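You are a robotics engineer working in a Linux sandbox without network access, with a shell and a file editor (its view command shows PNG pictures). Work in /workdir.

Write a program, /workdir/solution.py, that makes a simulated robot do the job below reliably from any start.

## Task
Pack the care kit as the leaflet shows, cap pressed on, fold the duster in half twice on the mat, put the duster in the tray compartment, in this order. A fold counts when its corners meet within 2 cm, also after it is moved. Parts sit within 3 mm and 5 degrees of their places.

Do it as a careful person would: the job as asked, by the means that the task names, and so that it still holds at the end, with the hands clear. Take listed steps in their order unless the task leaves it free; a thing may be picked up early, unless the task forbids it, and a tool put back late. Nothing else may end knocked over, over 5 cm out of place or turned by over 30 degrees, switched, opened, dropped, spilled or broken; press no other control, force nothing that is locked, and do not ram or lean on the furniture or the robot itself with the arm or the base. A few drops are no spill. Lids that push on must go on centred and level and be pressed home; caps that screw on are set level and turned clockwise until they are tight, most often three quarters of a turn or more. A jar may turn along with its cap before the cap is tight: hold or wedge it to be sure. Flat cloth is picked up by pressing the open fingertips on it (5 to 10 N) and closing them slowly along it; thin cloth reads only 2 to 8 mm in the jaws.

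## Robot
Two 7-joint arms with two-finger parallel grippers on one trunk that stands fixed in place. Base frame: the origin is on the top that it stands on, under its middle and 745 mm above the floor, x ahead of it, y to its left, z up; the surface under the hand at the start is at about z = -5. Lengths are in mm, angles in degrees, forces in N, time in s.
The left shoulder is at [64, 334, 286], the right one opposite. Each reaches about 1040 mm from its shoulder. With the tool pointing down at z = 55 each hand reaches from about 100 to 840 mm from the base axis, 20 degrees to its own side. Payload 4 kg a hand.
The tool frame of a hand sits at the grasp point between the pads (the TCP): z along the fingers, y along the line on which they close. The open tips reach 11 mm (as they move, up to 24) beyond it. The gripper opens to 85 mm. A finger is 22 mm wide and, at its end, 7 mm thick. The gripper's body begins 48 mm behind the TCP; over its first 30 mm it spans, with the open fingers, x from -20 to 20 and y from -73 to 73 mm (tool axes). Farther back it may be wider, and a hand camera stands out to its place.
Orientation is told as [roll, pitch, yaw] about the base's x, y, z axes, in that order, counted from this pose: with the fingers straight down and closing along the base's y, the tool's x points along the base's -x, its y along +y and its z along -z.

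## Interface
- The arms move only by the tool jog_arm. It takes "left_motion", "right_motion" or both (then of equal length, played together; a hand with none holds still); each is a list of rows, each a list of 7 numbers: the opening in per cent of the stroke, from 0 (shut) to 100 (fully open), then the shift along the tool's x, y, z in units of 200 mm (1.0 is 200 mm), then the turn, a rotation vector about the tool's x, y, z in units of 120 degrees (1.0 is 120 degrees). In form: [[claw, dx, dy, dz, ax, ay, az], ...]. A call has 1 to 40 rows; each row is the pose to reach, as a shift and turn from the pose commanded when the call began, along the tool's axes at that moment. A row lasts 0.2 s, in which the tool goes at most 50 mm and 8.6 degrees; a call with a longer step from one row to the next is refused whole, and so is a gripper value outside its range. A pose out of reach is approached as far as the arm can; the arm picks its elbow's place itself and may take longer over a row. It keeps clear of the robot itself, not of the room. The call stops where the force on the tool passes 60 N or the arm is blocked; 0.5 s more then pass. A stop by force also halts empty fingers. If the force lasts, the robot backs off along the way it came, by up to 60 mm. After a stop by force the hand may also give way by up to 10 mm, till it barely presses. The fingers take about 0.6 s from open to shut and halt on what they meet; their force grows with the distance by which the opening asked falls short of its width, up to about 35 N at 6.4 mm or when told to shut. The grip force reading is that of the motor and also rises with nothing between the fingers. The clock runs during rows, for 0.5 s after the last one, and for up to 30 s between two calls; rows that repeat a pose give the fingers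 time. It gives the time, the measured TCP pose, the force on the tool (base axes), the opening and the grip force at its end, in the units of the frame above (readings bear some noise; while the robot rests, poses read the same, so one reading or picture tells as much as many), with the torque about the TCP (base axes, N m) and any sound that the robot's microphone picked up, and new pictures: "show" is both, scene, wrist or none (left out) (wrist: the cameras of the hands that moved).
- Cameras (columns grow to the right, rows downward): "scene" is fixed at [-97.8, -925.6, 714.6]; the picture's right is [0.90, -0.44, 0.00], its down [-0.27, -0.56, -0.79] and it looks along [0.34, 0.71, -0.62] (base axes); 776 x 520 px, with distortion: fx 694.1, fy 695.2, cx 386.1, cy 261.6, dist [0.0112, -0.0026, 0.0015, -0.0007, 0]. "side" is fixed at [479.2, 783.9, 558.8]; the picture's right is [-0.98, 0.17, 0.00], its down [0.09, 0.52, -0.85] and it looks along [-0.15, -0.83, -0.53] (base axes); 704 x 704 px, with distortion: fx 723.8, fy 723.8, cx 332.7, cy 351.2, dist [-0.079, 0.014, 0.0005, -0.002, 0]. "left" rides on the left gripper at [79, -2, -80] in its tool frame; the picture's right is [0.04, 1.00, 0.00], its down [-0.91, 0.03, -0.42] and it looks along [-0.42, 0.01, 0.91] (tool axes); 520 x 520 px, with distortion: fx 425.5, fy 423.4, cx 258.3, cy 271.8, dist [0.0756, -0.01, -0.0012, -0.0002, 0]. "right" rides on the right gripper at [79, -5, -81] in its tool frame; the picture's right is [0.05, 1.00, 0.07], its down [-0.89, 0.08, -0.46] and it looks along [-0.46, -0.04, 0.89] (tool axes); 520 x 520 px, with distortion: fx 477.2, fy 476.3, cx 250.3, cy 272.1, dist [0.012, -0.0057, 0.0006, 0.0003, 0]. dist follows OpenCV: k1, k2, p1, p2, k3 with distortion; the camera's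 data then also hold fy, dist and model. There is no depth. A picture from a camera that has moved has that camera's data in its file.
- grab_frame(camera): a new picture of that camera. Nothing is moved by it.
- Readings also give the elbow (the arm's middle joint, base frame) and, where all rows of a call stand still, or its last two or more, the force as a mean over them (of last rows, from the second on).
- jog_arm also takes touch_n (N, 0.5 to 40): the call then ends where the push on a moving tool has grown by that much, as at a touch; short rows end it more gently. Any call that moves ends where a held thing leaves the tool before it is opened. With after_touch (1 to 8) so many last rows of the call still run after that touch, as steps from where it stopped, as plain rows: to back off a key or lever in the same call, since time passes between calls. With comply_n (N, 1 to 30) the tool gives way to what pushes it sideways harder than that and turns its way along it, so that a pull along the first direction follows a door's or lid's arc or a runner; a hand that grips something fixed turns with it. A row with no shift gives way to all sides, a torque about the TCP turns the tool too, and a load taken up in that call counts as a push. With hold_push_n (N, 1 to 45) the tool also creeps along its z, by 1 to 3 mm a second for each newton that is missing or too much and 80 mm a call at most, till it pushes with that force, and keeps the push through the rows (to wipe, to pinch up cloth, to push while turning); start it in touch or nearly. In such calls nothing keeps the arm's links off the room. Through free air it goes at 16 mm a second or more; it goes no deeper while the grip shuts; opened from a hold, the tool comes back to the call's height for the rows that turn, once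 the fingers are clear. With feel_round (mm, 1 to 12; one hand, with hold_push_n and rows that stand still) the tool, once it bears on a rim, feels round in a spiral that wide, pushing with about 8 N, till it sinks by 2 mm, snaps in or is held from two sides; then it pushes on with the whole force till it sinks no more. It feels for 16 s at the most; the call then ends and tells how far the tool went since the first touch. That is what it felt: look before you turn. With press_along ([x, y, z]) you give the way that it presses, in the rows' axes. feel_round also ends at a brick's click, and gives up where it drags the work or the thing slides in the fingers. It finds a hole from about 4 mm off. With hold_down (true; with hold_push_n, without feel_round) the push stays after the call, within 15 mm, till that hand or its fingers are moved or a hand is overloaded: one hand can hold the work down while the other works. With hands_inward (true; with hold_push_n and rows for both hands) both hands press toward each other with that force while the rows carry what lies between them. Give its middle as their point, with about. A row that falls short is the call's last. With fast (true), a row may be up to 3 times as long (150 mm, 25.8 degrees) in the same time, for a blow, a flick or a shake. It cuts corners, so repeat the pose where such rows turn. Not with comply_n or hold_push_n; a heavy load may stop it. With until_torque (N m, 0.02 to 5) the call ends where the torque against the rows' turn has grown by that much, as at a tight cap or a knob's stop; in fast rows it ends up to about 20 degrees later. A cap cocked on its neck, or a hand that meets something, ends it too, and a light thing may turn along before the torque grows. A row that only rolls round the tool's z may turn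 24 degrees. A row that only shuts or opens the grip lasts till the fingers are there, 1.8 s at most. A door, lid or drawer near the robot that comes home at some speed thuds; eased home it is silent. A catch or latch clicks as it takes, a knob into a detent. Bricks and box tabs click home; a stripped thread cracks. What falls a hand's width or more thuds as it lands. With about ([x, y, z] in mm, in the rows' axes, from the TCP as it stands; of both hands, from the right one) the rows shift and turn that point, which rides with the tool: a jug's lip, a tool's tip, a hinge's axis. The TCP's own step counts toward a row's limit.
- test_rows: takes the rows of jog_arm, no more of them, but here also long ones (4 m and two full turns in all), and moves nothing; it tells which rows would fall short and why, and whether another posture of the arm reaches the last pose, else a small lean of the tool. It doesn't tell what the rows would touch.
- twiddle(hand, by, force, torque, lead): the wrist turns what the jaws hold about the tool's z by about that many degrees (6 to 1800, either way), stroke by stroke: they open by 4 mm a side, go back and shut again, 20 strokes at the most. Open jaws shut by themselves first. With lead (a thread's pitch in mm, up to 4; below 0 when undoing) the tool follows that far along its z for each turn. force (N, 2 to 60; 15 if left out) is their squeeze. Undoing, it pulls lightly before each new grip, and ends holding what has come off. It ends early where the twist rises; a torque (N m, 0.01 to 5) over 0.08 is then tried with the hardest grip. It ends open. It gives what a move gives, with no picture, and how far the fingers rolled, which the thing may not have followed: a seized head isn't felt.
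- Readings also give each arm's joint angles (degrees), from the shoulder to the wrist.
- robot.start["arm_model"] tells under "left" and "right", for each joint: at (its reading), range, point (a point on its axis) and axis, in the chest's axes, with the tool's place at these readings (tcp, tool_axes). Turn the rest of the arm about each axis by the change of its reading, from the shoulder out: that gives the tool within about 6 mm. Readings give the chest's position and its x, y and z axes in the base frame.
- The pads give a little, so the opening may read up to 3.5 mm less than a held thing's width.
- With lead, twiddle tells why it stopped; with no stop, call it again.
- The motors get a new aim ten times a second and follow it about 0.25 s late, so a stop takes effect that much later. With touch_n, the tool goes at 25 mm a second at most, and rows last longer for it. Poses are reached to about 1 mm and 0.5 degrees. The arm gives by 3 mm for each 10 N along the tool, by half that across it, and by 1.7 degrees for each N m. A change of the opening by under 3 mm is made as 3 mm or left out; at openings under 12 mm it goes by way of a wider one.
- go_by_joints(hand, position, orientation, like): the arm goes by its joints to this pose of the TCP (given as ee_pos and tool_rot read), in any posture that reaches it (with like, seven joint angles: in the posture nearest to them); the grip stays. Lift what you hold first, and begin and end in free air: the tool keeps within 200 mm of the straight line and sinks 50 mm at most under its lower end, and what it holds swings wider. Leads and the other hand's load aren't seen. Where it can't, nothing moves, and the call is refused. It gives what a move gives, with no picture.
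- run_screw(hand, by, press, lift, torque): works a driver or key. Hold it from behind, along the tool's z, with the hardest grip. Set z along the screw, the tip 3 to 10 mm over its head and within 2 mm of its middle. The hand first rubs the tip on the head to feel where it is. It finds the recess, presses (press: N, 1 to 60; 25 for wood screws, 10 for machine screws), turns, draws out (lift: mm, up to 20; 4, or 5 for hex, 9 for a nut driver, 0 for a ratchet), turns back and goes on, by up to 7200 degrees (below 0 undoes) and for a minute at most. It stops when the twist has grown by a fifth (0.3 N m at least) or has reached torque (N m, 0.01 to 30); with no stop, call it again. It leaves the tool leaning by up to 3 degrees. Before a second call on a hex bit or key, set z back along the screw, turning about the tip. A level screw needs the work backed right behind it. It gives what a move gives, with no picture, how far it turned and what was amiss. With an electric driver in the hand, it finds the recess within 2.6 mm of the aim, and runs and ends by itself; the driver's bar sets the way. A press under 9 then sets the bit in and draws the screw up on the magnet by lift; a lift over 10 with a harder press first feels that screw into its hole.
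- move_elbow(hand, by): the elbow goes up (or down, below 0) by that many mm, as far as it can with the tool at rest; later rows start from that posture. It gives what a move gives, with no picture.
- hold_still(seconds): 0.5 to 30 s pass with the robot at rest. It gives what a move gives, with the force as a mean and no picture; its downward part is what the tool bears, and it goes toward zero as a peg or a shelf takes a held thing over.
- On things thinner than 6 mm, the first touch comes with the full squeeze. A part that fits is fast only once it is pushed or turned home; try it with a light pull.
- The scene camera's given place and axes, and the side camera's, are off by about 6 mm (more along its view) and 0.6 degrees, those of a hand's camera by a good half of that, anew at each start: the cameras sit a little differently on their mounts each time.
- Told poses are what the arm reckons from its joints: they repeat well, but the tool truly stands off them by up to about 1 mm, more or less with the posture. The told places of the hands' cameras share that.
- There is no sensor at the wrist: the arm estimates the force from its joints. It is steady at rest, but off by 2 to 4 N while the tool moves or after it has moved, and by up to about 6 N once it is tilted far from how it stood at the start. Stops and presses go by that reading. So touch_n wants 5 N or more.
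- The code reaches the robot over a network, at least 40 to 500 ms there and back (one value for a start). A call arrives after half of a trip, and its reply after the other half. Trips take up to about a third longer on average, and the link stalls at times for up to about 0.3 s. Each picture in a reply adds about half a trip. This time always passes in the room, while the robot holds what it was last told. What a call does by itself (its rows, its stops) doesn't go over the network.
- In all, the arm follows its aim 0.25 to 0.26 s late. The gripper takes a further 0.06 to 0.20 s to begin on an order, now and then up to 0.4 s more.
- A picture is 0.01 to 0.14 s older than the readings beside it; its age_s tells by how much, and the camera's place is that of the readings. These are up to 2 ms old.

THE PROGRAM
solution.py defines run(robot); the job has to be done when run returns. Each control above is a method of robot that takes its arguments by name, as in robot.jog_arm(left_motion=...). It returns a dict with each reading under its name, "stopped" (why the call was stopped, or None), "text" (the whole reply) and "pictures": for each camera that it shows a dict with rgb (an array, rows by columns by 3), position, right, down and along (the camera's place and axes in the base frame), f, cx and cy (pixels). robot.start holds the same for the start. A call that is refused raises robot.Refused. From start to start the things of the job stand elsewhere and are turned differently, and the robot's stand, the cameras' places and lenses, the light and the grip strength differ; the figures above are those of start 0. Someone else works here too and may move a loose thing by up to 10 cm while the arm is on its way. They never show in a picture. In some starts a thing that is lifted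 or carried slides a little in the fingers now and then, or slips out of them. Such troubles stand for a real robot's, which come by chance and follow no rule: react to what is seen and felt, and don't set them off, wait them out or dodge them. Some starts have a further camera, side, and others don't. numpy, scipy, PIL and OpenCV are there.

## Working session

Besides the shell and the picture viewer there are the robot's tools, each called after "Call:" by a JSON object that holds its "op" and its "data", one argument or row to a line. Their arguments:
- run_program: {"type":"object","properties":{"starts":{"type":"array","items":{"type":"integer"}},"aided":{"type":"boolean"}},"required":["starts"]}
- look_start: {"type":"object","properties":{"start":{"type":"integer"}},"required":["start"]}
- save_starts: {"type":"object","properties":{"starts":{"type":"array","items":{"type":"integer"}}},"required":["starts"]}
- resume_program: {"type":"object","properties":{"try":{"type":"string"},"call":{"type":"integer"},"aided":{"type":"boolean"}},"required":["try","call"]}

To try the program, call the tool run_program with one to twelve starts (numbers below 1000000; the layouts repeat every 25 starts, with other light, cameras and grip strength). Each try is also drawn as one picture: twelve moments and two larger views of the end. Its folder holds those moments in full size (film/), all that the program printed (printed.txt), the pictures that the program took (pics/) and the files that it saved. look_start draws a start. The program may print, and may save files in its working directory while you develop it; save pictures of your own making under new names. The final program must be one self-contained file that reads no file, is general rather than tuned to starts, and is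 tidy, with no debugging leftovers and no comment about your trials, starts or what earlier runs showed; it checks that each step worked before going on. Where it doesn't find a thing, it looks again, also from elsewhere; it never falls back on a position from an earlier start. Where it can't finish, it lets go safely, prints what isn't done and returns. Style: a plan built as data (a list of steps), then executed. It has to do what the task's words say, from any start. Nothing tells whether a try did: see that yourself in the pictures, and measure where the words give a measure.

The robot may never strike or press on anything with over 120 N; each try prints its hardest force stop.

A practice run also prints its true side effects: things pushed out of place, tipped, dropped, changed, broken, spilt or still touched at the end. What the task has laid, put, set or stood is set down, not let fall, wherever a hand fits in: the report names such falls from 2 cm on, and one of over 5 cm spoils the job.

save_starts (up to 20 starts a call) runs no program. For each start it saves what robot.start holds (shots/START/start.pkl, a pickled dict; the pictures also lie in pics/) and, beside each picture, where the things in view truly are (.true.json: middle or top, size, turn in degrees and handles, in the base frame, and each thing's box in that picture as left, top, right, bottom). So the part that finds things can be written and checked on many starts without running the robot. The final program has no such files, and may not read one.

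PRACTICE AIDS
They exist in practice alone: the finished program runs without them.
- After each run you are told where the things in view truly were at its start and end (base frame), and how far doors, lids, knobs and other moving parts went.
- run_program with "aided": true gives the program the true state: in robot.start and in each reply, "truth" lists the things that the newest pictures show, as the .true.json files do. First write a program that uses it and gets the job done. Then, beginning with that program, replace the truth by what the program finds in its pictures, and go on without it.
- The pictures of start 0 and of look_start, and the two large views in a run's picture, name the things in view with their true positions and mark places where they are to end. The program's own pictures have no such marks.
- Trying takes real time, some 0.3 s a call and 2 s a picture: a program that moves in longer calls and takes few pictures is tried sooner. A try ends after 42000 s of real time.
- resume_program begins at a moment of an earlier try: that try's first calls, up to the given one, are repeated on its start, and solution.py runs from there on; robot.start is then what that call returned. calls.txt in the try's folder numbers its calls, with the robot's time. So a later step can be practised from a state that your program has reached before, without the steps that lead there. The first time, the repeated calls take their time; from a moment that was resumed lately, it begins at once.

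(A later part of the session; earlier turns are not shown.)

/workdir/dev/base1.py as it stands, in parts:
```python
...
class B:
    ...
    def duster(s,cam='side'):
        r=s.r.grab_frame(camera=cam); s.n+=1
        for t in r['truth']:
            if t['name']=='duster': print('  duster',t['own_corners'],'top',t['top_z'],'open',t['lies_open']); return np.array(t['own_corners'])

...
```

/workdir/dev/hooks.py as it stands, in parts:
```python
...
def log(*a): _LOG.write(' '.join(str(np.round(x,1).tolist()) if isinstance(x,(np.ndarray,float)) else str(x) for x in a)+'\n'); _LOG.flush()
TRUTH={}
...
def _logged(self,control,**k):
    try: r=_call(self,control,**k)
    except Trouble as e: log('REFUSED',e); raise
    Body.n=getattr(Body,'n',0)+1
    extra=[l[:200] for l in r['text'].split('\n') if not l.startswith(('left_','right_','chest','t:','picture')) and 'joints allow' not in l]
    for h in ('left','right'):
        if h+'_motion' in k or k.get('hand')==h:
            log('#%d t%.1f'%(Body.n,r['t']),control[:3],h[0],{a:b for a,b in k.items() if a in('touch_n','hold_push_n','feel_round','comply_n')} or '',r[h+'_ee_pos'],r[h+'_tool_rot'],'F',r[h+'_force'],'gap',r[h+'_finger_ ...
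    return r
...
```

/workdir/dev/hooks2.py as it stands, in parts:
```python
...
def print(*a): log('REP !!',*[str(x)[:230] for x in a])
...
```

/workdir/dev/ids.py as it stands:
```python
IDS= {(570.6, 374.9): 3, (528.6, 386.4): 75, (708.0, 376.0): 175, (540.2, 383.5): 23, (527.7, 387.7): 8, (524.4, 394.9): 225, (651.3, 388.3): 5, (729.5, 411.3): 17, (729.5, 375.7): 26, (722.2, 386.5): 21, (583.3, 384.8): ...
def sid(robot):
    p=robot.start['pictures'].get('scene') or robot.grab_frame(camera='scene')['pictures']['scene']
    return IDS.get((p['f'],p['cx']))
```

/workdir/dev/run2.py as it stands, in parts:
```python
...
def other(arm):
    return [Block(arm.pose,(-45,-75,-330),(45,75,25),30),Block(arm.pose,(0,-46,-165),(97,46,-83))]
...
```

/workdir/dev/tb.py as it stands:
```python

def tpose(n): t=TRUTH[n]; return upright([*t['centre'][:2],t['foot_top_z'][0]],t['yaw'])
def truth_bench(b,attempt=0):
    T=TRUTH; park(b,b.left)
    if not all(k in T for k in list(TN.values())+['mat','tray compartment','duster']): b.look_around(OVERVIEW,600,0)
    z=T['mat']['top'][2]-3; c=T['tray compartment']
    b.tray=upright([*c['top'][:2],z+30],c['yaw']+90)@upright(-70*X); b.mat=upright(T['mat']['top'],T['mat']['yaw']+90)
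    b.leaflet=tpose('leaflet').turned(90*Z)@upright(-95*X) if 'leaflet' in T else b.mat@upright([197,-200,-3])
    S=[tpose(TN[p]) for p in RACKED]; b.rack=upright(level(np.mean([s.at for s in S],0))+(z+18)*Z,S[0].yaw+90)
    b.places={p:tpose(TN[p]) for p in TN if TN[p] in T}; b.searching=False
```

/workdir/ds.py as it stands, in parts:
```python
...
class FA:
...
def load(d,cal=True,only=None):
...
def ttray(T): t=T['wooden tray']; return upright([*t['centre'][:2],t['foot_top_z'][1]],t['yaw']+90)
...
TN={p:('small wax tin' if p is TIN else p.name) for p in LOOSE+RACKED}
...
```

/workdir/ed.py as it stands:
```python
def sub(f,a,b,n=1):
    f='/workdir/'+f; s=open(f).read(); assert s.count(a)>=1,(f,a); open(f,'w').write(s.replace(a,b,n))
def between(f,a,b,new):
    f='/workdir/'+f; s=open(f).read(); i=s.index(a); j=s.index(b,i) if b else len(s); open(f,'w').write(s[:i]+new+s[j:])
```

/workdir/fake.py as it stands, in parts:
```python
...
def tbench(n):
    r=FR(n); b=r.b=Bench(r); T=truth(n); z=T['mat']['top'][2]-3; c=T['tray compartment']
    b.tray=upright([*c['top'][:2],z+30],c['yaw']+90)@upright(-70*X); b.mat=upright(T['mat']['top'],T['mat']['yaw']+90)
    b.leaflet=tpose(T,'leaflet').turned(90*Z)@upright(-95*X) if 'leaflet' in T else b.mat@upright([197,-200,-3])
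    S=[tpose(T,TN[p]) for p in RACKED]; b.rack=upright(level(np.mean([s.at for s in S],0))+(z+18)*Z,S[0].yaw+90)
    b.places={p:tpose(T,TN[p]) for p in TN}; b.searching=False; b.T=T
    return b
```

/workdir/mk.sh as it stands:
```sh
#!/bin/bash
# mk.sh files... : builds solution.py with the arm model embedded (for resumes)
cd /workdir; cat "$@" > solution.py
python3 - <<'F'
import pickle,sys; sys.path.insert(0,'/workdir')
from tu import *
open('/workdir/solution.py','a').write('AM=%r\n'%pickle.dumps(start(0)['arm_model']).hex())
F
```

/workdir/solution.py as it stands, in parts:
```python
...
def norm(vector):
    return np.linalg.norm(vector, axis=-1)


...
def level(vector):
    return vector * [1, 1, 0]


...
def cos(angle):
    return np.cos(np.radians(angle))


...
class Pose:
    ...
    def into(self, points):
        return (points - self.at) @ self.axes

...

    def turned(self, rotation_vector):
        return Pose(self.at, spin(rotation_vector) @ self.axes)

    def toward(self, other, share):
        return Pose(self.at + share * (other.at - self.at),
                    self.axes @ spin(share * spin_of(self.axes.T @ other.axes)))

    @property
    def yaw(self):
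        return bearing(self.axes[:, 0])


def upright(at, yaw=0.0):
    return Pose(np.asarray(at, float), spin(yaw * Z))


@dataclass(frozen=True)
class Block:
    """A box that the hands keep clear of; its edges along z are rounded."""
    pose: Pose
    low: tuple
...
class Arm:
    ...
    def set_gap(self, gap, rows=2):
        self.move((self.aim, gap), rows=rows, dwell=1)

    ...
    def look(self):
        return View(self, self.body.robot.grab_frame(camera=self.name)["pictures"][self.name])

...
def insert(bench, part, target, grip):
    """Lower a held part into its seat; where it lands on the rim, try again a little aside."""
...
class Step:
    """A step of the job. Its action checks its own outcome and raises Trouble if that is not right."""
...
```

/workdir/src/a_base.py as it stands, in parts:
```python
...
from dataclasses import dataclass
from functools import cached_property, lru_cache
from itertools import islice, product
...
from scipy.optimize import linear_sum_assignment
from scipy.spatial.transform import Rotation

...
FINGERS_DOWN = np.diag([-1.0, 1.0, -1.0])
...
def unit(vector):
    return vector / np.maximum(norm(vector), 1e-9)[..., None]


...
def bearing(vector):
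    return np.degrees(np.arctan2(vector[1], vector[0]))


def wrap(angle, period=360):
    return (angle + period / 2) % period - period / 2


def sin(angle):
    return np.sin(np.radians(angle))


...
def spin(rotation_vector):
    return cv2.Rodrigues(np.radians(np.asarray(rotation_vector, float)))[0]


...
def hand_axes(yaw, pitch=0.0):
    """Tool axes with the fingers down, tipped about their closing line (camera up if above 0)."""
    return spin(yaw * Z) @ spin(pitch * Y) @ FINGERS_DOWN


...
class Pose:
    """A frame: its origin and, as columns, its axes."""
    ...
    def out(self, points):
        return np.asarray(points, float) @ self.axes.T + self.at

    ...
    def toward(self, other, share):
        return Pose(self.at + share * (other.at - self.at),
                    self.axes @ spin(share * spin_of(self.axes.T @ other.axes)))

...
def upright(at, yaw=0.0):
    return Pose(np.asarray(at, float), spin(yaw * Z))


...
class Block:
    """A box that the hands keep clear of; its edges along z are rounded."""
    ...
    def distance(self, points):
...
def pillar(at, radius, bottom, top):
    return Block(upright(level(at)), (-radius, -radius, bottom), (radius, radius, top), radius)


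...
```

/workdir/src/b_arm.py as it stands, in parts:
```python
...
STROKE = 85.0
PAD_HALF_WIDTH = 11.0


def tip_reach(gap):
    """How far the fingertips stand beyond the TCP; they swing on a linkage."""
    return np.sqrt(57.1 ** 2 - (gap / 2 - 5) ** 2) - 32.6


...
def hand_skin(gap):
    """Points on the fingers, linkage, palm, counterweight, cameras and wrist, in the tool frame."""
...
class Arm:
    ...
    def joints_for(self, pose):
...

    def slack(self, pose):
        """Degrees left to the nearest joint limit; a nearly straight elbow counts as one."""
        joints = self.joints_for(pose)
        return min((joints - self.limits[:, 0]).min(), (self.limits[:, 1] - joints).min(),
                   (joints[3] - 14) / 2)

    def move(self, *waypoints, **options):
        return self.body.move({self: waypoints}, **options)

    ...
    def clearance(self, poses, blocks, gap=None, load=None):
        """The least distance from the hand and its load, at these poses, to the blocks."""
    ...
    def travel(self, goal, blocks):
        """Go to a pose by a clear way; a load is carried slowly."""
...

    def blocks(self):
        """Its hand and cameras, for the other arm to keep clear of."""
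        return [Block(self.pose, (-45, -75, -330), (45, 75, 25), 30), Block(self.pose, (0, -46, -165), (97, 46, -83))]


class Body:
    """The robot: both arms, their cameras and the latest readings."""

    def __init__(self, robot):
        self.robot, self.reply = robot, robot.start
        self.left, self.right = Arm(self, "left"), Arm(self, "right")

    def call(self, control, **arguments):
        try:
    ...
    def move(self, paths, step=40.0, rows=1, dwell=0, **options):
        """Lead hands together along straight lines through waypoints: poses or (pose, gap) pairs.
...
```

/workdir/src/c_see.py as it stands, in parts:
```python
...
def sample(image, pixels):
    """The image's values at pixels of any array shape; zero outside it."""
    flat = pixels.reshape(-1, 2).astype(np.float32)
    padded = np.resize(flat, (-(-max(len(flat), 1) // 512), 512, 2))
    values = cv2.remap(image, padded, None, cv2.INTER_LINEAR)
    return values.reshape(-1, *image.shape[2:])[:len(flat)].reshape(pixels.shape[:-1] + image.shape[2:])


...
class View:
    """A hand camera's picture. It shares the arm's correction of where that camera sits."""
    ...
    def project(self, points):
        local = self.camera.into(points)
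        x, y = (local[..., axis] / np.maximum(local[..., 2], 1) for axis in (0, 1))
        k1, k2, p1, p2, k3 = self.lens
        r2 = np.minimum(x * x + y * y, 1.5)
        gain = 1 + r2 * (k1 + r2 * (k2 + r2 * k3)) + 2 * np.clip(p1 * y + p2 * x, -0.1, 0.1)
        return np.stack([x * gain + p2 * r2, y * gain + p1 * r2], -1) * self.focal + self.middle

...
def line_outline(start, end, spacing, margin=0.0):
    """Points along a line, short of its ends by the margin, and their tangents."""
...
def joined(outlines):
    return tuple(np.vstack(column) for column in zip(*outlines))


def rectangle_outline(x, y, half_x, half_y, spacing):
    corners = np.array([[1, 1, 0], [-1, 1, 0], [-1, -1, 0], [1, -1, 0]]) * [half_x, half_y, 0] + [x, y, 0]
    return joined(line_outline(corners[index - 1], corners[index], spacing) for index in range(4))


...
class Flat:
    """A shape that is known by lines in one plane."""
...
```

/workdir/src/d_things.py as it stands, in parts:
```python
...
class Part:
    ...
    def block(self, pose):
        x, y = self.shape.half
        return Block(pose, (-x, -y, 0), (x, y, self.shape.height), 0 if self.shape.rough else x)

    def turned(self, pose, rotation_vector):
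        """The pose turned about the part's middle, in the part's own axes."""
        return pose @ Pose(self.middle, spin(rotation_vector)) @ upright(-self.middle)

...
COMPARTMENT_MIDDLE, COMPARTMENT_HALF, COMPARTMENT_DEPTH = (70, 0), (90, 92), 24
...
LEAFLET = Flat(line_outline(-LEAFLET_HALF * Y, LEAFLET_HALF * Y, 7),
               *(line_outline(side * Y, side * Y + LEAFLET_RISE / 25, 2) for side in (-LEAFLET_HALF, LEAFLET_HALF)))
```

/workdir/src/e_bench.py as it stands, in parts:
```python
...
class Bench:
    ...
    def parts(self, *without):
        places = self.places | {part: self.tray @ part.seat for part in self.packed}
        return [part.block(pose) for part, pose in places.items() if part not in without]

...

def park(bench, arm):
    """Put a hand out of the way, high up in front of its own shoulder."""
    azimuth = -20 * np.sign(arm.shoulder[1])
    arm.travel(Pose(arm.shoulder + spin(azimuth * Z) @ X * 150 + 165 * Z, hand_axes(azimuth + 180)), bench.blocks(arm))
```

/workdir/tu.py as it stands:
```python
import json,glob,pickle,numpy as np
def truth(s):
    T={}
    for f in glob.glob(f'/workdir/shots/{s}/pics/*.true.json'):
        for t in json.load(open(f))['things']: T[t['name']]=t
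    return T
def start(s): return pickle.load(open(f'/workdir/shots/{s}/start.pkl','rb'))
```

View /workdir/v/m.png

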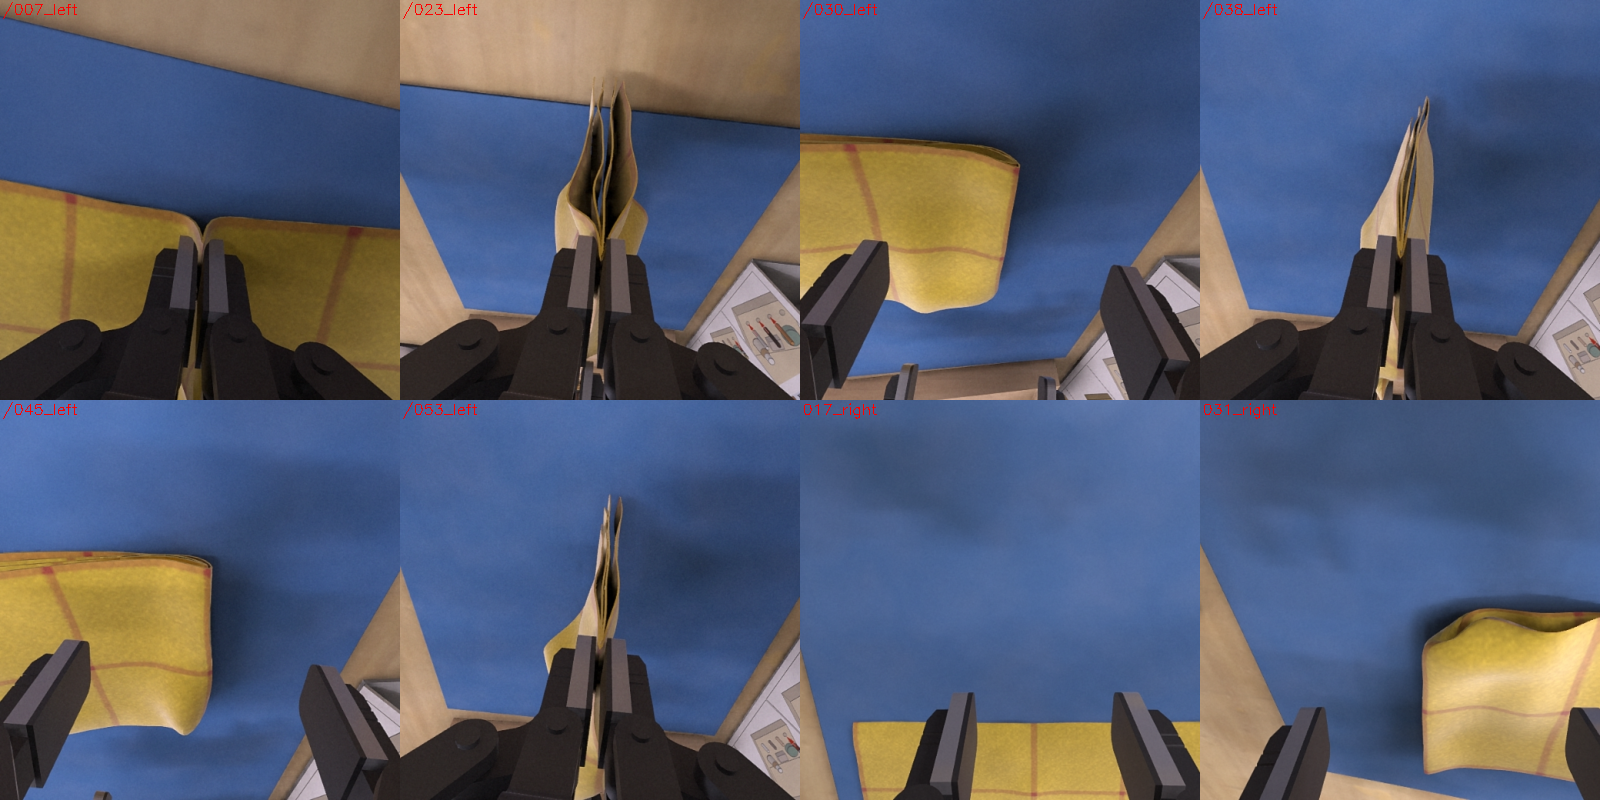

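```bash
cd /workdir && cat > /tmp/t5.py <<'F'
exec(open('/workdir/ds.py').read())
from tu import start
o=[]
for n in list(range(27))+[50,75,100,125,150,175,200,225]:
    s=start(n); T=truth(n); a=FA(); a.gap=85
    a.pose=Pose(np.array(s['left_ee_pos']),FINGERS_DOWN)
    p=s['pictures']['scene']; v=View(a,p); v.free[:]=1
    C=np.array(T['duster']['own_corners']); tr=ttray(T) if 'wooden tray' in T else None; m=upright(T['mat']['top'],T['mat']['yaw']+90)
    if tr is None: continue
    g=np.random.rand(200,2)*2-1; g=np.c_[g,0*g[:,0]]
    def col(P):
        c=np.median(sample(v.soft,v.project(P)),0)+2; return np.log([c[0]/c[1],c[2]/c[1]])
    d=col(C.mean(0)+g*100); t=col(tr.out(g*[60,60,0]+[70,0,-24])); tb=col(m.out(g*[100,30,0]+[50,260,0]))
    print(n,d.round(2),(t-d).round(2),(tb-d).round(2),end=' | ' if len(o)%3<2 else '\n'); o.append(n)
s=start(0); print(s['arm_model']['left']['range'])
im=cv2.imread('runs/023_start25/pics/017_right.png'); print(im[455:475].mean(0)[290:316:2].round().astype(int).tolist()); print(im[:,330:370].mean(1)[414:432:2].round().astype(int).tolist())
import json; print(json.load(open('runs/023_start25/pics/017_right.json')))
F
python3 /tmp/t5.py
```

```text
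0 [ 0.16 -0.57] [-0.08  0.12] [0.   0.12] | 1 [ 0.2  -1.01] [-0.05  0.72] [0.09 0.78] | 2 [ 0.24 -1.02] [-0.22  1.03] [-0.04  0.69]
3 [ 0.24 -0.58] [-0.09  0.43] [-0.09  0.57] | 4 [ 0.16 -0.69] [-0.02  0.43] [0.03 0.54] | 5 [ 0.19 -0.59] [-0.04  0.4 ] [-0.01  0.5 ]
6 [ 0.22 -0.74] [-0.09  0.37] [-0.22  0.7 ] | 7 [ 0.18 -0.81] [-0.03  0.52] [-0.05  0.24] | 8 [ 0.19 -0.74] [-0.23  0.72] [-0.04  0.37]
9 [ 0.24 -0.84] [-0.04  0.47] [0.02 0.53] | 10 [ 0.36 -0.8 ] [-0.22  0.81] [0.09 0.6 ] | 11 [ 0.26 -1.05] [-0.02  0.66] [0.1  0.91]
12 [0.1  0.02] [ 0.02 -0.19] [-0.01 -0.09] | 13 [ 0.19 -1.25] [-0.06  0.99] [-0.19  1.25] | 15 [ 0.14 -0.55] [-0.05  0.28] [-0.   0.3]
16 [ 0.21 -0.59] [-0.07  0.44] [-0.07  0.36] | 17 [ 0.32 -0.87] [-0.12  0.56] [-0.    0.66] | 18 [ 0.23 -0.86] [-0.11  0.52] [-0.23  0.86]
19 [ 0.2  -0.55] [-0.06  0.3 ] [-0.    0.34] | 20 [ 0.26 -1.12] [-0.13  1.05] [-0.19  1.21] | 21 [ 0.2  -1.16] [-0.11  0.89] [-0.17  1.11]
22 [ 0.22 -1.13] [-0.06  0.75] [-0.03  0.81] | 23 [ 0.2  -1.81] [0.   1.52] [0.14 1.67] | 24 [0.11 0.04] [ 0.04 -0.13] [ 0.14 -0.3 ]
25 [ 0.12 -0.57] [0.04 0.27] [-0.12  0.56] | 26 [ 0.32 -0.88] [-0.22  0.98] [0.07 0.56] | 50 [ 0.1  -1.21] [-0.    0.86] [0.   0.95]
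75 [ 0.16 -0.87] [-0.02  0.61] [0.05 0.52] | 100 [0.08 0.07] [ 0.1  -0.28] [ 0.12 -0.27] | 125 [ 0.17 -0.63] [-0.07  0.49] [-0.21  0.72]
150 [ 0.26 -0.86] [-0.    0.67] [0.07 0.73] | 175 [ 0.21 -0.67] [-0.06  0.37] [-0.05  0.07] | 200 [ 0.1  -0.66] [-0.03  0.35] [0.12 0.57]
225 [ 0.23 -0.7 ] [-0.01  0.45] [-0.01  0.3 ] | [[-175.0, 175.0], [-126.0, 126.0], [-175.0, 175.0], [2.0, 145.0], [-175.0, 175.0], [-117.0, 117.0], [-175.0, 175.0]]
[[75, 161, 193], [76, 162, 194], [75, 161, 193], [74, 160, 191], [75, 158, 191], [74, 142, 181], [72, 127, 173], [74, 128, 176], [72, 129, 175], [72, 142, 180], [74, 156, 188], [72, 157, 188], [74, 158, 190]]
[[132, 90, 67], [128, 88, 66], [97, 85, 80], [81, 147, 174], [61, 149, 179], [63, 149, 180], [62, 148, 178], [64, 149, 179], [65, 150, 180]]
{'position': [401.1, 35.8, 230.1], 'right': [-0.998, -0.0476, -0.0415], 'down': [-0.0597, 0.9275, 0.369], 'along': [0.021, 0.3707, -0.9286], 'f': 490.1, 'cx': 255.8, 'cy': 254.5, 'fy': 489.6, 'dist': [0.0575, -0.0195, 0.0009, -0.0003, 0], 'model': 'radial', 'age_s': 0.08}
```

```bash
cd /workdir && python3 - <<'F'
from ed import *
B='src/b_arm.py'
sub(B,'''    def slack(self, pose):''','''    def links(self, joints):
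        """Points along the middle of the upper arm and the forearm."""
        upper, fore = (spin(self.sense * joints[0] * Z) @ spin(bend * Y) @ Z for bend in np.cumsum(joints[[1, 3]]))
        shares = np.linspace(0, 1, 10)[1:, None]
        return self.shoulder + np.vstack([shares * self.upper * upper, self.upper * upper + shares * self.fore * fore])

    def slack(self, pose):''')
sub(B,"PAD_HALF_WIDTH = 11.0\n","PAD_HALF_WIDTH = 11.0\nLINK_RADIUS = 46.0\n")
between(B,"    def blocks(self):","class Body",'''    def blocks(self):
        """Its hand, cameras and links, for the other arm to keep clear of."""
        return [Block(self.pose, (-45, -75, -330), (45, 75, -45), 30), Block(self.pose, (-16, -60, -45), (16, 60, 25)),
                Block(self.pose, (-55, -46, -165), (97, 46, -83)),
                *(pillar(point, LINK_RADIUS, point[2] - LINK_RADIUS, point[2] + LINK_RADIUS)
                  for point in self.links(self.joints_for(self.pose))[1::2])]


''')
between('src/e_bench.py',"def park(",None,'''def park(bench, arm):
    """Put a hand out of the way, high up by its own shoulder: on the outer side once that is known to be free."""
    blocks = bench.blocks(arm)
    for azimuth in np.sign(arm.shoulder[1]) * np.array([-20] if bench.leaflet is None else [70, 110, 30, -20]):
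        pose = Pose(arm.shoulder + spin(azimuth * Z) @ X * 150 + 165 * Z, hand_axes(azimuth + 180))
        if arm.clearance([pose], blocks) > 45:
            break
    arm.travel(pose, blocks)


''')
open('src/d_things.py','a').write('''DUSTER_HALF, DUSTER_SHORT_HALF, FOLDED = 139, 135, 137


def stripe(start, end):
    """Both edges of one of the duster's red lines."""
    aside = 2.15 * np.cross(Z, unit(np.subtract(end, start)))
    return joined(line_outline(start + side * aside, end + side * aside, 12, margin=5) for side in (-1, 1))


DUSTER = Flat(rectangle_outline(0, 0, DUSTER_HALF, DUSTER_SHORT_HALF, 9),
              *(stripe((x, -DUSTER_SHORT_HALF, 0), (x, DUSTER_SHORT_HALF, 0)) for x in (-70, 0, 70)))
STRIP = Flat(*(line_outline((x, 0, 0), (x, -110, 0), 8) for x in (-DUSTER_HALF, DUSTER_HALF)),
             line_outline(-DUSTER_HALF * X, DUSTER_HALF * X, 9), stripe((-DUSTER_HALF, -70, 0), (DUSTER_HALF, -70, 0)),
             *(stripe((x, 0, 0), (x, -110, 0)) for x in (-70, 0, 70)))
SQUARE = Flat(line_outline(0 * X, 100 * X, 6), line_outline(0 * Y, -100 * Y, 6),
              stripe((70, 0, 0), (70, -90, 0)), stripe((0, -70, 0), (90, -70, 0)))


''')
s=open('src/d_things.py').read().replace("LEAFLET_HALF)))\n\n\nDUSTER_HALF","LEAFLET_HALF)))\nDUSTER_HALF"); open('src/d_things.py','w').write(s)
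F
cat > src/g_cloth.py <<'F'
# ---------------------------------------------------------------------------------------------
# The duster: planning for two hands
# ---------------------------------------------------------------------------------------------
# Both hands pinch the cloth along the line of the fold and lift it, so that its halves hang down
# together, and then lay it out with the hems trailing. The frame of such a crease has its origin
# between the two hands' fingertips, y along the crease and x the way in which it is laid.

PINCH_GAP, SCOOP_GAP, SCOOP_LEAN = 55, 70, 30
OVERHANG = 33
FIRST_LAY = ((-40, 130), (10, 106), (57, 78), (88, 47), (106, 25), (117, 15))
SECOND_LAY = ((-165, 135), (-125, 108), (-80, 78), (-45, 45), (-15, 22), (0, 9))
LAST_LAY = ((-118, 168), (-118, 125), (-105, 108), (-72, 78), (-40, 45), (-14, 22), (0, 12))


@dataclass(frozen=True)
class Hold:
    """How a hand holds a crease: where along it, leaning how far outward, and its camera outward (1) or not (-1)."""
    arm: Arm
    place: float
    lean: float
    camera: int

    def tool(self, crease, gap=0.0, spread=0.0):
        side = np.sign(self.place)
        axes = spin(-side * self.lean * X) @ hand_axes(-90 * side * self.camera)
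        tip = (self.place + side * spread) * Y + PAD_HALF_WIDTH * abs(sin(self.lean)) * Z
        return crease @ Pose(tip - tip_reach(gap) * axes[:, 2], axes)


@dataclass(frozen=True)
class Carry:
    """A way to take up the cloth by a crease and to lay it down along a path."""
    cost: float
    holds: tuple = ()
    source: Pose = None
    path: tuple = ()

    def lead(self, creases, gap=0.0, spread=0.0, **options):
        """Move both hands with the crease through these poses."""
        return self.holds[0].arm.body.move({hold.arm: [(hold.tool(crease, gap, spread), gap) for crease in creases]
                                            for hold in self.holds}, **options)


def leaning(frame, x, z, lean):
    """A crease at this place in a frame, with the hands leaning forward."""
    return frame @ Pose(x * X + z * Z, spin(lean * Y))


def hold_cost(hold, stops, blocks):
    """How awkward it is for one hand to follow a crease through its stops; infinite if it can't."""
    arm, tools = hold.arm, [hold.tool(*stop) for stop in stops]
    if min(arm.slack(tools[0]), arm.slack(tools[-1])) < 1:
        return np.inf
    joints, slack = np.array([arm.joints_for(tool) for tool in tools]), min(map(arm.slack, tools))
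    if slack < 1 or abs(np.diff(joints, axis=0)).max() > 70:
        return np.inf
    forearm = np.vstack([arm.links(each)[8:] for each in joints])
    room = min(arm.clearance(tools, blocks, 20), arm.clearance(tools[:1], blocks, stops[0][1]),
               *(block.distance(forearm).min() - LINK_RADIUS for block in blocks))
    return np.inf if room < 4 else 2 * max(0, 6 - slack) + 0.5 * max(0, 20 - room) + max(0, 12 - abs(joints[:, 5]).min())


def room_between(holds, stops):
    """How near the two arms come to each other."""
    least = np.inf
    for crease, gap in stops:
        skin, tools = hand_skin(gap)[::4], [hold.tool(crease, gap) for hold in holds]
        hulls = [np.vstack([tool.out(skin), hold.arm.links(hold.arm.joints_for(tool))]) for hold, tool in zip(holds, tools)]
        radii = LINK_RADIUS * (np.arange(len(hulls[0])) >= len(skin))
        least = min(least, (cdist(*hulls) - radii - radii[:, None]).min())
    return least


def plan_carry(bench, source, first_stop, path, ends, cost):
    """The handiest holds for a crease. Each end of it has a place, and the leans that may be used with their costs."""
    corners = [first_stop[0], source + 150 * Z, path[0]]
    stops = [first_stop, *((a.toward(b, share), 0) for a, b in zip(corners, corners[1:]) for share in (0.3, 0.6, 0.85)),
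             *((crease, 0) for crease in path)]
    blocks, choices = bench.parts() + bench.room(), []
    for place, leans in ends:
        holds = [Hold(arm, place, lean, camera) for arm, lean, camera in product((bench.left, bench.right), leans, (1, -1))]
        choices.append([(hold_cost(hold, stops, blocks) + leans[hold.lean] + (hold.camera < 0), hold) for hold in holds])
    pairs = [Carry(cost + cost_a + cost_b, (a, b), source, path)
             for (cost_a, a), (cost_b, b) in product(*choices) if a.arm is not b.arm and cost_a + cost_b < np.inf]
    return next((carry for carry in sorted(pairs, key=lambda carry: carry.cost) if room_between(carry.holds, stops) > 18),
                Carry(np.inf))


def cheapest(plans):
    """The best carry of those planned. Each plan is a cost that it has at least and a function that makes it."""
    best = Carry(np.inf)
    for least, plan in sorted(plans, key=lambda each: each[0]):
        if least < best.cost - 4:
            best = min(best, plan(least), key=lambda carry: carry.cost)
    return best


def plan_last(bench, crease):
    """From the mat, by the second crease, into the compartment."""
    floor = bench.tray @ upright([COMPARTMENT_MIDDLE[0] + 50, 0, -COMPARTMENT_DEPTH])
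    leans = {12: 0, 20: 3, 4: 3, 28: 8, -4: 8}
    return cheapest((abs(lean - 15), partial(
        plan_carry, bench, crease, (leaning(crease, 8, 21, SCOOP_LEAN), SCOOP_GAP),
        [leaning(floor, x, z, lean * (1 + x / 118)) for x, z in LAST_LAY], [(56, leans), (-56, leans)]))
        for lean in (15, 8, 0))


def plan_second(bench, strip, crease):
    """The second fold: from the strip to a crease on the mat."""
    source = strip @ upright(-70.5 * Y)
    return plan_carry(bench, source, (source, PINCH_GAP), [leaning(crease, x, z, 0) for x, z in SECOND_LAY],
                      [(54.2, {20: 0, 12: 10, 28: 10, 0: 40, -10: 50, -18: 55}), (-54.2, {20: 0, 12: 5, 28: 5, 38: 20})], 0)


def plan_first(bench, duster, strip):
    """The first fold: from the flat duster to a strip."""
    leans = {0: 0, 10: 6, -10: 6, 20: 12, -20: 12}
    return cheapest((0.6 * abs(lean - 20), partial(
        plan_carry, bench, source, (source, PINCH_GAP), [leaning(strip.turned(-90 * Z), x, z, lean) for x, z in FIRST_LAY],
        [(113, leans), (-113, leans)])) for lean in (20, 10, 30, 0, 38) for source in (duster, duster.turned(180 * Z)))


F
sed -i 's/^from functools import cached_property, lru_cache/from functools import cached_property, lru_cache, partial/; s/^from scipy.spatial.transform import Rotation/from scipy.spatial.distance import cdist\nfrom scipy.spatial.transform import Rotation/' src/a_base.py
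cat > /tmp/t6.py <<'F'
exec(open('/workdir/fake.py').read())
def d(c): return '-' if not c.holds else '%d:%s'%(c.cost,''.join('%s%d%s'%(h.arm.name[0].upper(),h.lean,'o' if h.camera>0 else 'i') for h in c.holds))+'/%d'%round(np.degrees(np.arcsin(-c.path[-1].axes[2,0])))+'/%d'%wrap(c.path[0].yaw-c.source.yaw)
for n in eval(sys.argv[1]):
    b=tbench(n); b.packed=list(TN); C=np.array(b.T['duster']['own_corners']); du=upright(C.mean(0),bearing(C[3]-C[0])); t=time.time()
    cr=b.mat@upright([50,0,0]); o=[d(plan_last(b,cr))]
    for u in eval(sys.argv[2]):
        st=b.mat@upright([u,190+OVERHANG,0]); o+=['|',d(plan_first(b,du,st)),d(plan_second(b,st,cr))]
    print(n,*o,'%.0fs'%(time.time()-t),flush=True)
F
python3 /tmp/t6.py 'range(13)' '(15,35)' > /tmp/a.txt & python3 /tmp/t6.py 'range(13,25)' '(15,35)' > /tmp/b.txt; wait; cat /tmp/a.txt /tmp/b.txt
```

```text
0 7:L12oR12o/15/3 | 7:L0oR-10i/20/-96 9:L20oR20o/0/0 | 1:L0oR0i/20/-96 9:L20oR20o/0/0 2s
1 7:L12oR12o/8/-1 | 7:L0oR0i/30/-94 0:L20oR20o/0/0 | 8:L0iR0i/30/-94 0:L20oR20o/0/0 3s
2 8:L12oR12o/8/-2 | 13:L-10oR0i/30/-94 5:L20oR20o/0/0 | 8:L0iR0i/30/-94 5:L20oR20o/0/0 3s
3 8:L12oR12o/8/3 | 23:R0oL-10i/38/78 49:L0oR20o/0/0 | 9:L-10oR0i/20/-101 46:L0oR20o/0/0 3s
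4 8:L12oR12o/8/0 | 13:L-10oR0i/30/-95 45:L0oR20o/0/0 | 7:L-10oR0i/20/-95 42:L0oR20o/0/0 3s
5 3:L12oR12o/15/3 | - 48:L0oR20o/0/0 | 18:L-10oR0i/30/-99 48:L0oR20o/0/0 3s
6 13:L28oR12o/15/-1 | 1:L0oR0i/20/-97 0:L20oR20o/0/0 | 1:L0oR0i/20/-97 0:L20oR20o/0/0 2s
7 1:L12oR12o/15/-1 | 13:L-10oR0i/30/-91 48:L0oR20o/0/0 | 7:L-10oR0i/20/-91 45:L0oR20o/0/0 2s
8 7:L12oR12o/15/1 | 7:L-10oR0i/20/-102 45:L0oR20o/0/0 | 13:L-10oR0i/30/-102 45:L0oR20o/0/0 2s
9 7:L12oR12o/15/5 | 28:L0oR-10i/30/-102 50:L0oR20o/0/0 | 13:L-10oR0i/30/-102 48:L0oR20o/0/0 3s
10 3:L12oR12o/15/-3 | 13:L-10oR0i/30/-97 3:L20oR20o/0/0 | 9:L0iR0i/30/-97 3:L20oR20o/0/0 2s
11 1:L12oR12o/15/0 | 7:L-10oR0i/20/-94 12:L12oR20o/0/0 | 1:L0oR0i/20/-94 12:L12oR20o/0/0 2s
12 10:L4iR20o/15/2 | - 69:L-18oR28o/0/0 | 26:L0iR-10i/30/-96 - 6s
13 3:L12oR12o/15/1 | 13:L-10oR0i/30/-101 46:L0oR20o/0/0 | 13:L-10oR0i/30/-101 46:L0oR20o/0/0 3s
14 11:L20oR12o/8/-2 | 3:R0oL0i/20/85 9:L20oR12o/0/0 | 3:R0oL0i/20/85 9:L20oR12o/0/0 2s
15 8:L12oR12o/15/0 | 10:L0oR-10i/20/-93 43:L0oR20o/0/0 | 7:L-10oR0i/20/-93 40:L0oR20o/0/0 3s
16 10:L20oR12o/8/0 | 1:L0oR0i/20/-100 0:L20oR20o/0/0 | 2:L0iR0i/20/-100 0:L20oR20o/0/0 2s
17 9:L12oR12o/15/4 | 8:L-10oR0i/20/-97 18:L12oR20o/0/0 | 13:L-10oR0i/30/-97 18:L12oR20o/0/0 2s
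18 6:L12oR12o/15/-7 | - - | - 68:L-18oR28o/0/0 3s
19 8:L12oR12o/8/1 | 7:L-10oR0i/20/-97 18:L12oR20o/0/0 | 7:L-10oR0i/20/-97 18:L12oR20o/0/0 2s
20 8:L12oR12o/15/5 | 13:L-10oR0i/30/-96 48:L0oR20o/0/0 | 7:L-10oR0i/20/-96 46:L0oR20o/0/0 2s
21 1:L12iR12o/15/0 | - 79:L-10iR38o/0/0 | 19:L0iR-10i/20/-96 - 6s
22 5:L12oR12o/15/5 | 19:R0oL-10i/30/83 53:L0oR20o/0/0 | 13:L-10oR0i/30/-96 47:L0oR20o/0/0 4s
23 7:L12oR12o/15/6 | 13:L-10oR0i/30/-96 9:L20oR20o/0/0 | 13:L-10oR0i/30/-96 9:L20oR20o/0/0 2s
24 7:L12oR12o/8/2 | 7:L0oR0i/30/-99 4:L20oR20o/0/0 | 9:L0oR0i/20/-99 4:L20oR20o/0/0 3s
```

```bash
cd /workdir && cat > /tmp/t6.py <<'F'
exec(open('/workdir/fake.py').read())
def d(c): return '-' if not c.holds else '%d:%s'%(c.cost,''.join('%s%d%s'%(h.arm.name[0].upper(),h.lean,'o' if h.camera>0 else 'i') for h in c.holds))+'/%d'%round(np.degrees(np.arcsin(-c.path[-1].axes[2,0])))+'/%d'%wrap(c.path[0].yaw-c.source.yaw)
for n in eval(sys.argv[1]):
    b=tbench(n); b.packed=list(TN); C=np.array(b.T['duster']['own_corners']); du=upright(C.mean(0),bearing(C[3]-C[0])); t=time.time()
    L={(u,v):plan_last(b,b.mat@upright([u,v,0])) for u in (30,65,100,130) for v in (-90,-40,30,100)}; L={k:c for k,c in L.items() if c.holds}
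    F={u:plan_first(b,du,b.mat@upright([u,190+OVERHANG,0])) for u in (15,35,55,80)}; F={k:c for k,c in F.items() if c.holds}
    A=[(F[u].cost+L[k].cost+(s:=plan_second(b,b.mat@upright([u,190+OVERHANG,0]),b.mat@upright([*k,0]))).cost+max(0,u-35),u,k,s) for u in F for k in L]
    c,u,k,s=min(A,key=lambda a:a[0])
    print(n,u,k,d(F[u]),d(s),d(L[k]),'%.0fs'%(time.time()-t),flush=True)
F
python3 /tmp/t6.py 'range(13)' > /tmp/a.txt & python3 /tmp/t6.py 'range(13,25)' > /tmp/b.txt; wait; cat /tmp/a.txt /tmp/b.txt
```

```text
0 35 (65, -90) 1:L0oR0i/20/-96 0:L20oR20o/0/0 7:L12oR12o/15/3 21s
1 15 (30, 100) 7:L0oR0i/30/-94 0:L20oR20o/0/0 7:L12oR12o/8/-1 26s
2 35 (65, 30) 8:L0iR0i/30/-94 0:L20oR20o/0/0 8:L12oR12o/8/-2 30s
3 35 (65, -90) 9:L-10oR0i/20/-101 11:L12oR20o/0/0 8:L12oR12o/8/3 28s
4 35 (65, -90) 7:L-10oR0i/20/-95 6:L20oR20o/0/0 8:L12oR12o/8/0 29s
5 35 (65, 100) 18:L-10oR0i/30/-99 0:L20oR20o/0/0 11:L12oR28o/15/3 23s
6 35 (30, 30) 1:L0oR0i/20/-97 0:L20oR20o/0/0 13:L28oR12o/15/-1 29s
7 35 (65, -90) 7:L-10oR0i/20/-91 8:L20oR20o/0/0 1:L12oR12o/15/-1 27s
8 15 (65, 100) 7:L-10oR0i/20/-102 0:L20oR20o/0/0 10:L12oR20o/15/1 26s
9 35 (65, 100) 13:L-10oR0i/30/-102 3:L20oR20o/0/0 16:L12oR28o/15/5 23s
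10 35 (65, 30) 9:L0iR0i/30/-97 0:L20oR20o/0/0 3:L12oR12o/15/-3 24s
11 35 (65, -90) 1:L0oR0i/20/-94 0:L20oR20o/0/0 1:L12oR12o/15/0 22s
12 35 (30, -90) 26:L0iR-10i/30/-96 - 3:L12iR12o/15/2 34s
13 15 (30, 100) 13:L-10oR0i/30/-101 2:L20oR20o/0/0 3:L12oR12o/15/1 25s
14 15 (65, 100) 3:R0oL0i/20/85 0:L20oR20o/0/0 11:L20oR12o/8/-2 34s
15 35 (65, -90) 7:L-10oR0i/20/-93 4:L20oR20o/0/0 8:L12oR12o/15/0 27s
16 15 (30, 30) 1:L0oR0i/20/-100 0:L20oR20o/0/0 10:L20oR12o/8/0 27s
17 15 (65, 100) 8:L-10oR0i/20/-97 0:L20oR20o/0/0 12:L12oR20o/8/4 24s
18 80 (100, 100) 21:L-10iR0i/30/-96 2:L20oR20o/0/0 21:L12oR12o/15/-7 24s
19 15 (65, -90) 7:L-10oR0i/20/-97 3:L20oR20o/0/0 8:L12oR12o/8/1 29s
20 35 (65, -90) 7:L-10oR0i/20/-96 9:L20oR20o/0/0 8:L12oR12o/15/5 25s
21 35 (30, -90) 19:L0iR-10i/20/-96 - 1:L12iR12o/15/0 33s
22 35 (65, -90) 13:L-10oR0i/30/-96 10:L12oR20o/0/0 5:L12oR12o/15/5 27s
23 15 (30, 100) 13:L-10oR0i/30/-96 0:L20oR20o/0/0 7:L12oR12o/15/6 26s
24 15 (30, 100) 7:L0oR0i/30/-99 0:L20oR20o/0/0 7:L12oR12o/8/2 28s
```

```bash
cd /workdir && python3 - <<'F'
from ed import *
G='src/g_cloth.py'
sub(G,"def tool(self, crease, gap=0.0, spread=0.0):","def tool(self, crease, gap=0.0, spread=0.0, back=0.0):")
sub(G,"Pose(tip - tip_reach(gap) * axes[:, 2], axes)","Pose(tip - (tip_reach(gap) + back) * axes[:, 2], axes)")
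between(G,"    def lead(","def leaning(",'''    @property
    def arms(self):
        return [hold.arm for hold in self.holds]

    def move(self, waypoints, **options):
        return self.arms[0].body.move({hold.arm: waypoints(hold) for hold in self.holds}, **options)

    def lead(self, creases, gap=0.0, spread=0.0, back=0.0, **options):
        """Move both hands with the crease through these poses."""
        return self.move(lambda hold: [(hold.tool(crease, gap, spread, back), gap) for crease in creases], **options)


''')
F
cat > src/h_fold.py <<'F'
# ---------------------------------------------------------------------------------------------
# The duster: folding and stowing
# ---------------------------------------------------------------------------------------------

def reach(bench, carry, crease, gap):
    """Bring both open hands above a crease, the right one first."""
    for hold in sorted(carry.holds, key=lambda hold: hold.arm is bench.left):
        hold.arm.set_gap(gap)
        hold.arm.travel(hold.tool(crease, gap, back=90), bench.blocks(hold.arm))


def pinch(carry, force=8):
    """Press the open fingertips on the cloth and shut them slowly."""
    carry.lead([carry.source], PINCH_GAP, back=20, step=30)
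    carry.lead([carry.source], PINCH_GAP, back=4, step=8, dwell=1)
    carry.move(lambda hold: [hold.arm.aim], dwell=7, hold_push_n=force)
    for rows in (10, 2, 2):
        if carry.move(lambda hold: [(hold.arm.aim, 0)], rows=rows, dwell=1, hold_push_n=force):
            break


F
cat > dev/cx.py <<'F'

def corners(b,arm=None):
    (arm or b.right).look(); return np.array(TRUTH['duster']['own_corners'])
def spread(C): return round(max(norm(p-q) for p in C for q in C))
def rep(b,name,frame,arm=None):
    C=corners(b,arm); D=frame.into(C)
    log('REP >',name,spread(C) if spread(C)<200 else '',str(np.round(D-(D.mean(0) if spread(C)<200 else 0)).astype(int).tolist()).replace(' ',''),'top',round(TRUTH['duster']['top_z']-b.mat.at[2])); return C
def cloth_bench(b,attempt=0):
    truth_bench(b); b.packed=list(TN); park(b,b.left)
def dsc(c): return '-' if not c.holds else '%d:%s'%(c.cost,''.join('%s%d%s'%(h.arm.name[0].upper(),h.lean,'o' if h.camera>0 else 'i') for h in c.holds))
F
cat > dev/x.py <<'F'

def exp(b,attempt):
    S=sid(b.body.robot); off,e,LB,F={0:(0,4,20,8),25:(2,6,20,8),50:(4,8,20,8),75:(-2,5,30,8),100:(3,6,20,5)}[S]
    C=np.array(TRUTH['duster']['own_corners']); du=upright(level(C.mean(0))+b.mat.at[2]*Z,bearing(C[3]-C[0]))@upright(-off*X)
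    strip=b.mat@upright([35,150,0]); c=plan_first(b,du,strip)
    reach(b,c,c.source,55); pinch(c)
    c.lead([c.source+150*Z],spread=3,step=15); c.lead([(c.source+150*Z).toward(c.path[0],f) for f in np.linspace(0,1,19)[1:]],spread=3,step=25,dwell=3)
    c.lead(c.path[1:],spread=3,step=12); c.lead([c.path[-1]+10*Z+-3*strip.axes[:,1]],45,3,rows=4); c.lead([c.path[-1]+10*Z],45,3,100,step=25)
    C=rep(b,'fold1',strip); park(b,b.left)
    def edge(C): return upright(level(C[2]+C[3])/2+(b.mat.at[2]+1)*Z,bearing(C[3]-C[2]))
    strip=edge(C); src=strip@upright(-70*Y)
    ins=e/2-1/np.tan(np.radians(LB))+.5
    B=Hold(b.left,70-ins-11*cos(LB),LB,1); A=Hold(b.right,70-136+10.3,20,1)
    c=Carry(0,(B,A),src,[leaning(b.mat@upright([90,60,0],-30),x,z,0) for x,z in SECOND_LAY]); reach(b,c,src,55)
    L=b.left
    for k in range(3):
        need=e+strip.into(C[:2].mean(0))[1]
        if abs(need)<1.2: break
        L.move(B.tool(src,55,-20,30),B.tool(src,55,-20,5),step=20); L.move(L.aim,dwell=7,hold_push_n=5); L.move(L.aim+-need*strip.axes[:,1],rows=6,dwell=2,hold_push_n=5); L.move(L.aim+10*Z,B.tool(src,55,0,50),step=10)
        C=rep(b,'drag %.1f'%need,strip,L)
    pinch(c,F); log('REP > gaps',L.gap,b.right.gap); L.look()
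    c.lead([src+40*Z],spread=2,step=12); L.look()
    c.lead([src+150*Z],spread=2,step=12); rep(b,'hang',strip,L)
    c.lead([(c.source+150*Z).toward(c.path[0],f) for f in np.linspace(0,1,9)[1:]],spread=2,step=15,dwell=3)
    c.lead(c.path[1:],spread=2,step=12); c.lead([c.path[-1]+3*Z],26,2,rows=4); c.lead([c.path[-1]+60*Z],75,2,step=15,dwell=3); rep(b,'laid',c.path[-1],L)
PLAN=[Step('t',cloth_bench),Step('x',exp,(),1)]
F
cat > mx.sh <<'F'
#!/bin/bash
cd /workdir; ./mk.sh src/[a-z]_*.py dev/hooks.py dev/hooks2.py dev/tb.py dev/ids.py dev/cx.py dev/x.py
F
chmod +x mx.sh; ./mx.sh
cat > dry.py <<'F'
# dry run of solution.py with a fake robot (no physics, start pictures only)
import sys,os,traceback; sys.path.insert(0,'/workdir'); os.makedirs('/tmp/dry',exist_ok=True); os.chdir('/tmp/dry')
import tu
for n in eval(sys.argv[1]):
    G={}; exec(compile(open('/workdir/solution.py').read(),'solution.py','exec'),G); np=G['np']; Rotation=G['Rotation']; arms={}
    oi=G['Arm'].__init__
    def ni(s,body,name): arms[name]=s; oi(s,body,name)
    G['Arm'].__init__=ni
    class FR:
        class Refused(Exception): pass
        def __init__(s): s.start=tu.start(n); s.start['truth']=list(tu.truth(n).values()); s.r={k:v for k,v in s.start.items() if k!='pictures'}; s.r.update(stopped=None,text=''); s.worst=99
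        def grab_frame(s,camera): return s.start
        def setp(s,h,p):
            s.r[h+'_ee_pos']=p.at; s.r[h+'_tool_rot']=Rotation.from_matrix(p.axes@G['FINGERS_DOWN']).as_euler('xyz',degrees=True); s.r[h+'_joint angles']=arms[h].joints_for(p); s.worst=min(s.worst,arms[h].slack(p))
        def go_by_joints(s,hand,position,orientation,like): s.setp(hand,G['Pose'](np.array(position),Rotation.from_euler('xyz',orientation,degrees=True).as_matrix()@G['FINGERS_DOWN'])); return s.r
        def jog_arm(s,**k):
            for h in arms:
                if h+'_motion' in k: s.setp(h,arms[h].aim); s.r[h+'_finger_gap']=max(3,arms[h].aim_gap)
            return s.r
    r=FR(); G['run'](r); L=open('log.txt').read()
    print(n,'slack %.1f'%r.worst,[l[:150] for l in L.split('\n') if '!!' in l],L[L.index('CRASH'):][-500:] if 'CRASH' in L else '')
F
python3 dry.py '(0,25,50,75,100)'
```

```text
0 slack -7.0 [] 
25 slack -7.0 [] 
50 slack -7.0 [] 
75 slack -7.0 [] 
100 slack -7.0 [] 
```

```bash
cd /workdir && grep -n ' q ' /tmp/dry/log.txt | awk -F' q ' '{split($2,a,","); if (a[4]+0>145 || a[4]+0<15) print}' | cut -c1-170 | head -5
```

```text
33:#21 t0.0 go_ r  [681.2, 203.3, 106.0] [0.0, -20.0, -168.9] F [0.0, 0.0, 0.0] gap 55.0 0.0 q [37, 83, 0, 0, -10, 115, -29] ['']
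55:#39 t0.0 jog r  [657.8, 198.7, 40.2] [0.0, -20.0, -168.9] F [0.0, 0.0, 0.0] gap 55.0 0.0 q [38, 87, 0, 0, -10, 111, -29] ['']
57:#40 t0.0 jog r  [652.4, 197.7, 25.2] [0.0, -20.0, -168.9] F [0.0, 0.0, 0.0] gap 55.0 0.0 q [38, 88, 0, 0, -10, 110, -29] ['']
59:#41 t0.0 jog r {'hold_push_n': 5} [652.4, 197.7, 25.2] [0.0, -20.0, -168.9] F [0.0, 0.0, 0.0] gap 55.0 0.0 q [38, 88, 0, 0, -10, 110, -29] ['']
61:#42 t0.0 jog r {'hold_push_n': 5} [652.4, 197.7, 25.2] [0.0, -20.0, -168.9] F [0.0, 0.0, 0.0] gap 3 0.0 q [38, 88, 0, 0, -10, 110, -29] ['']
```

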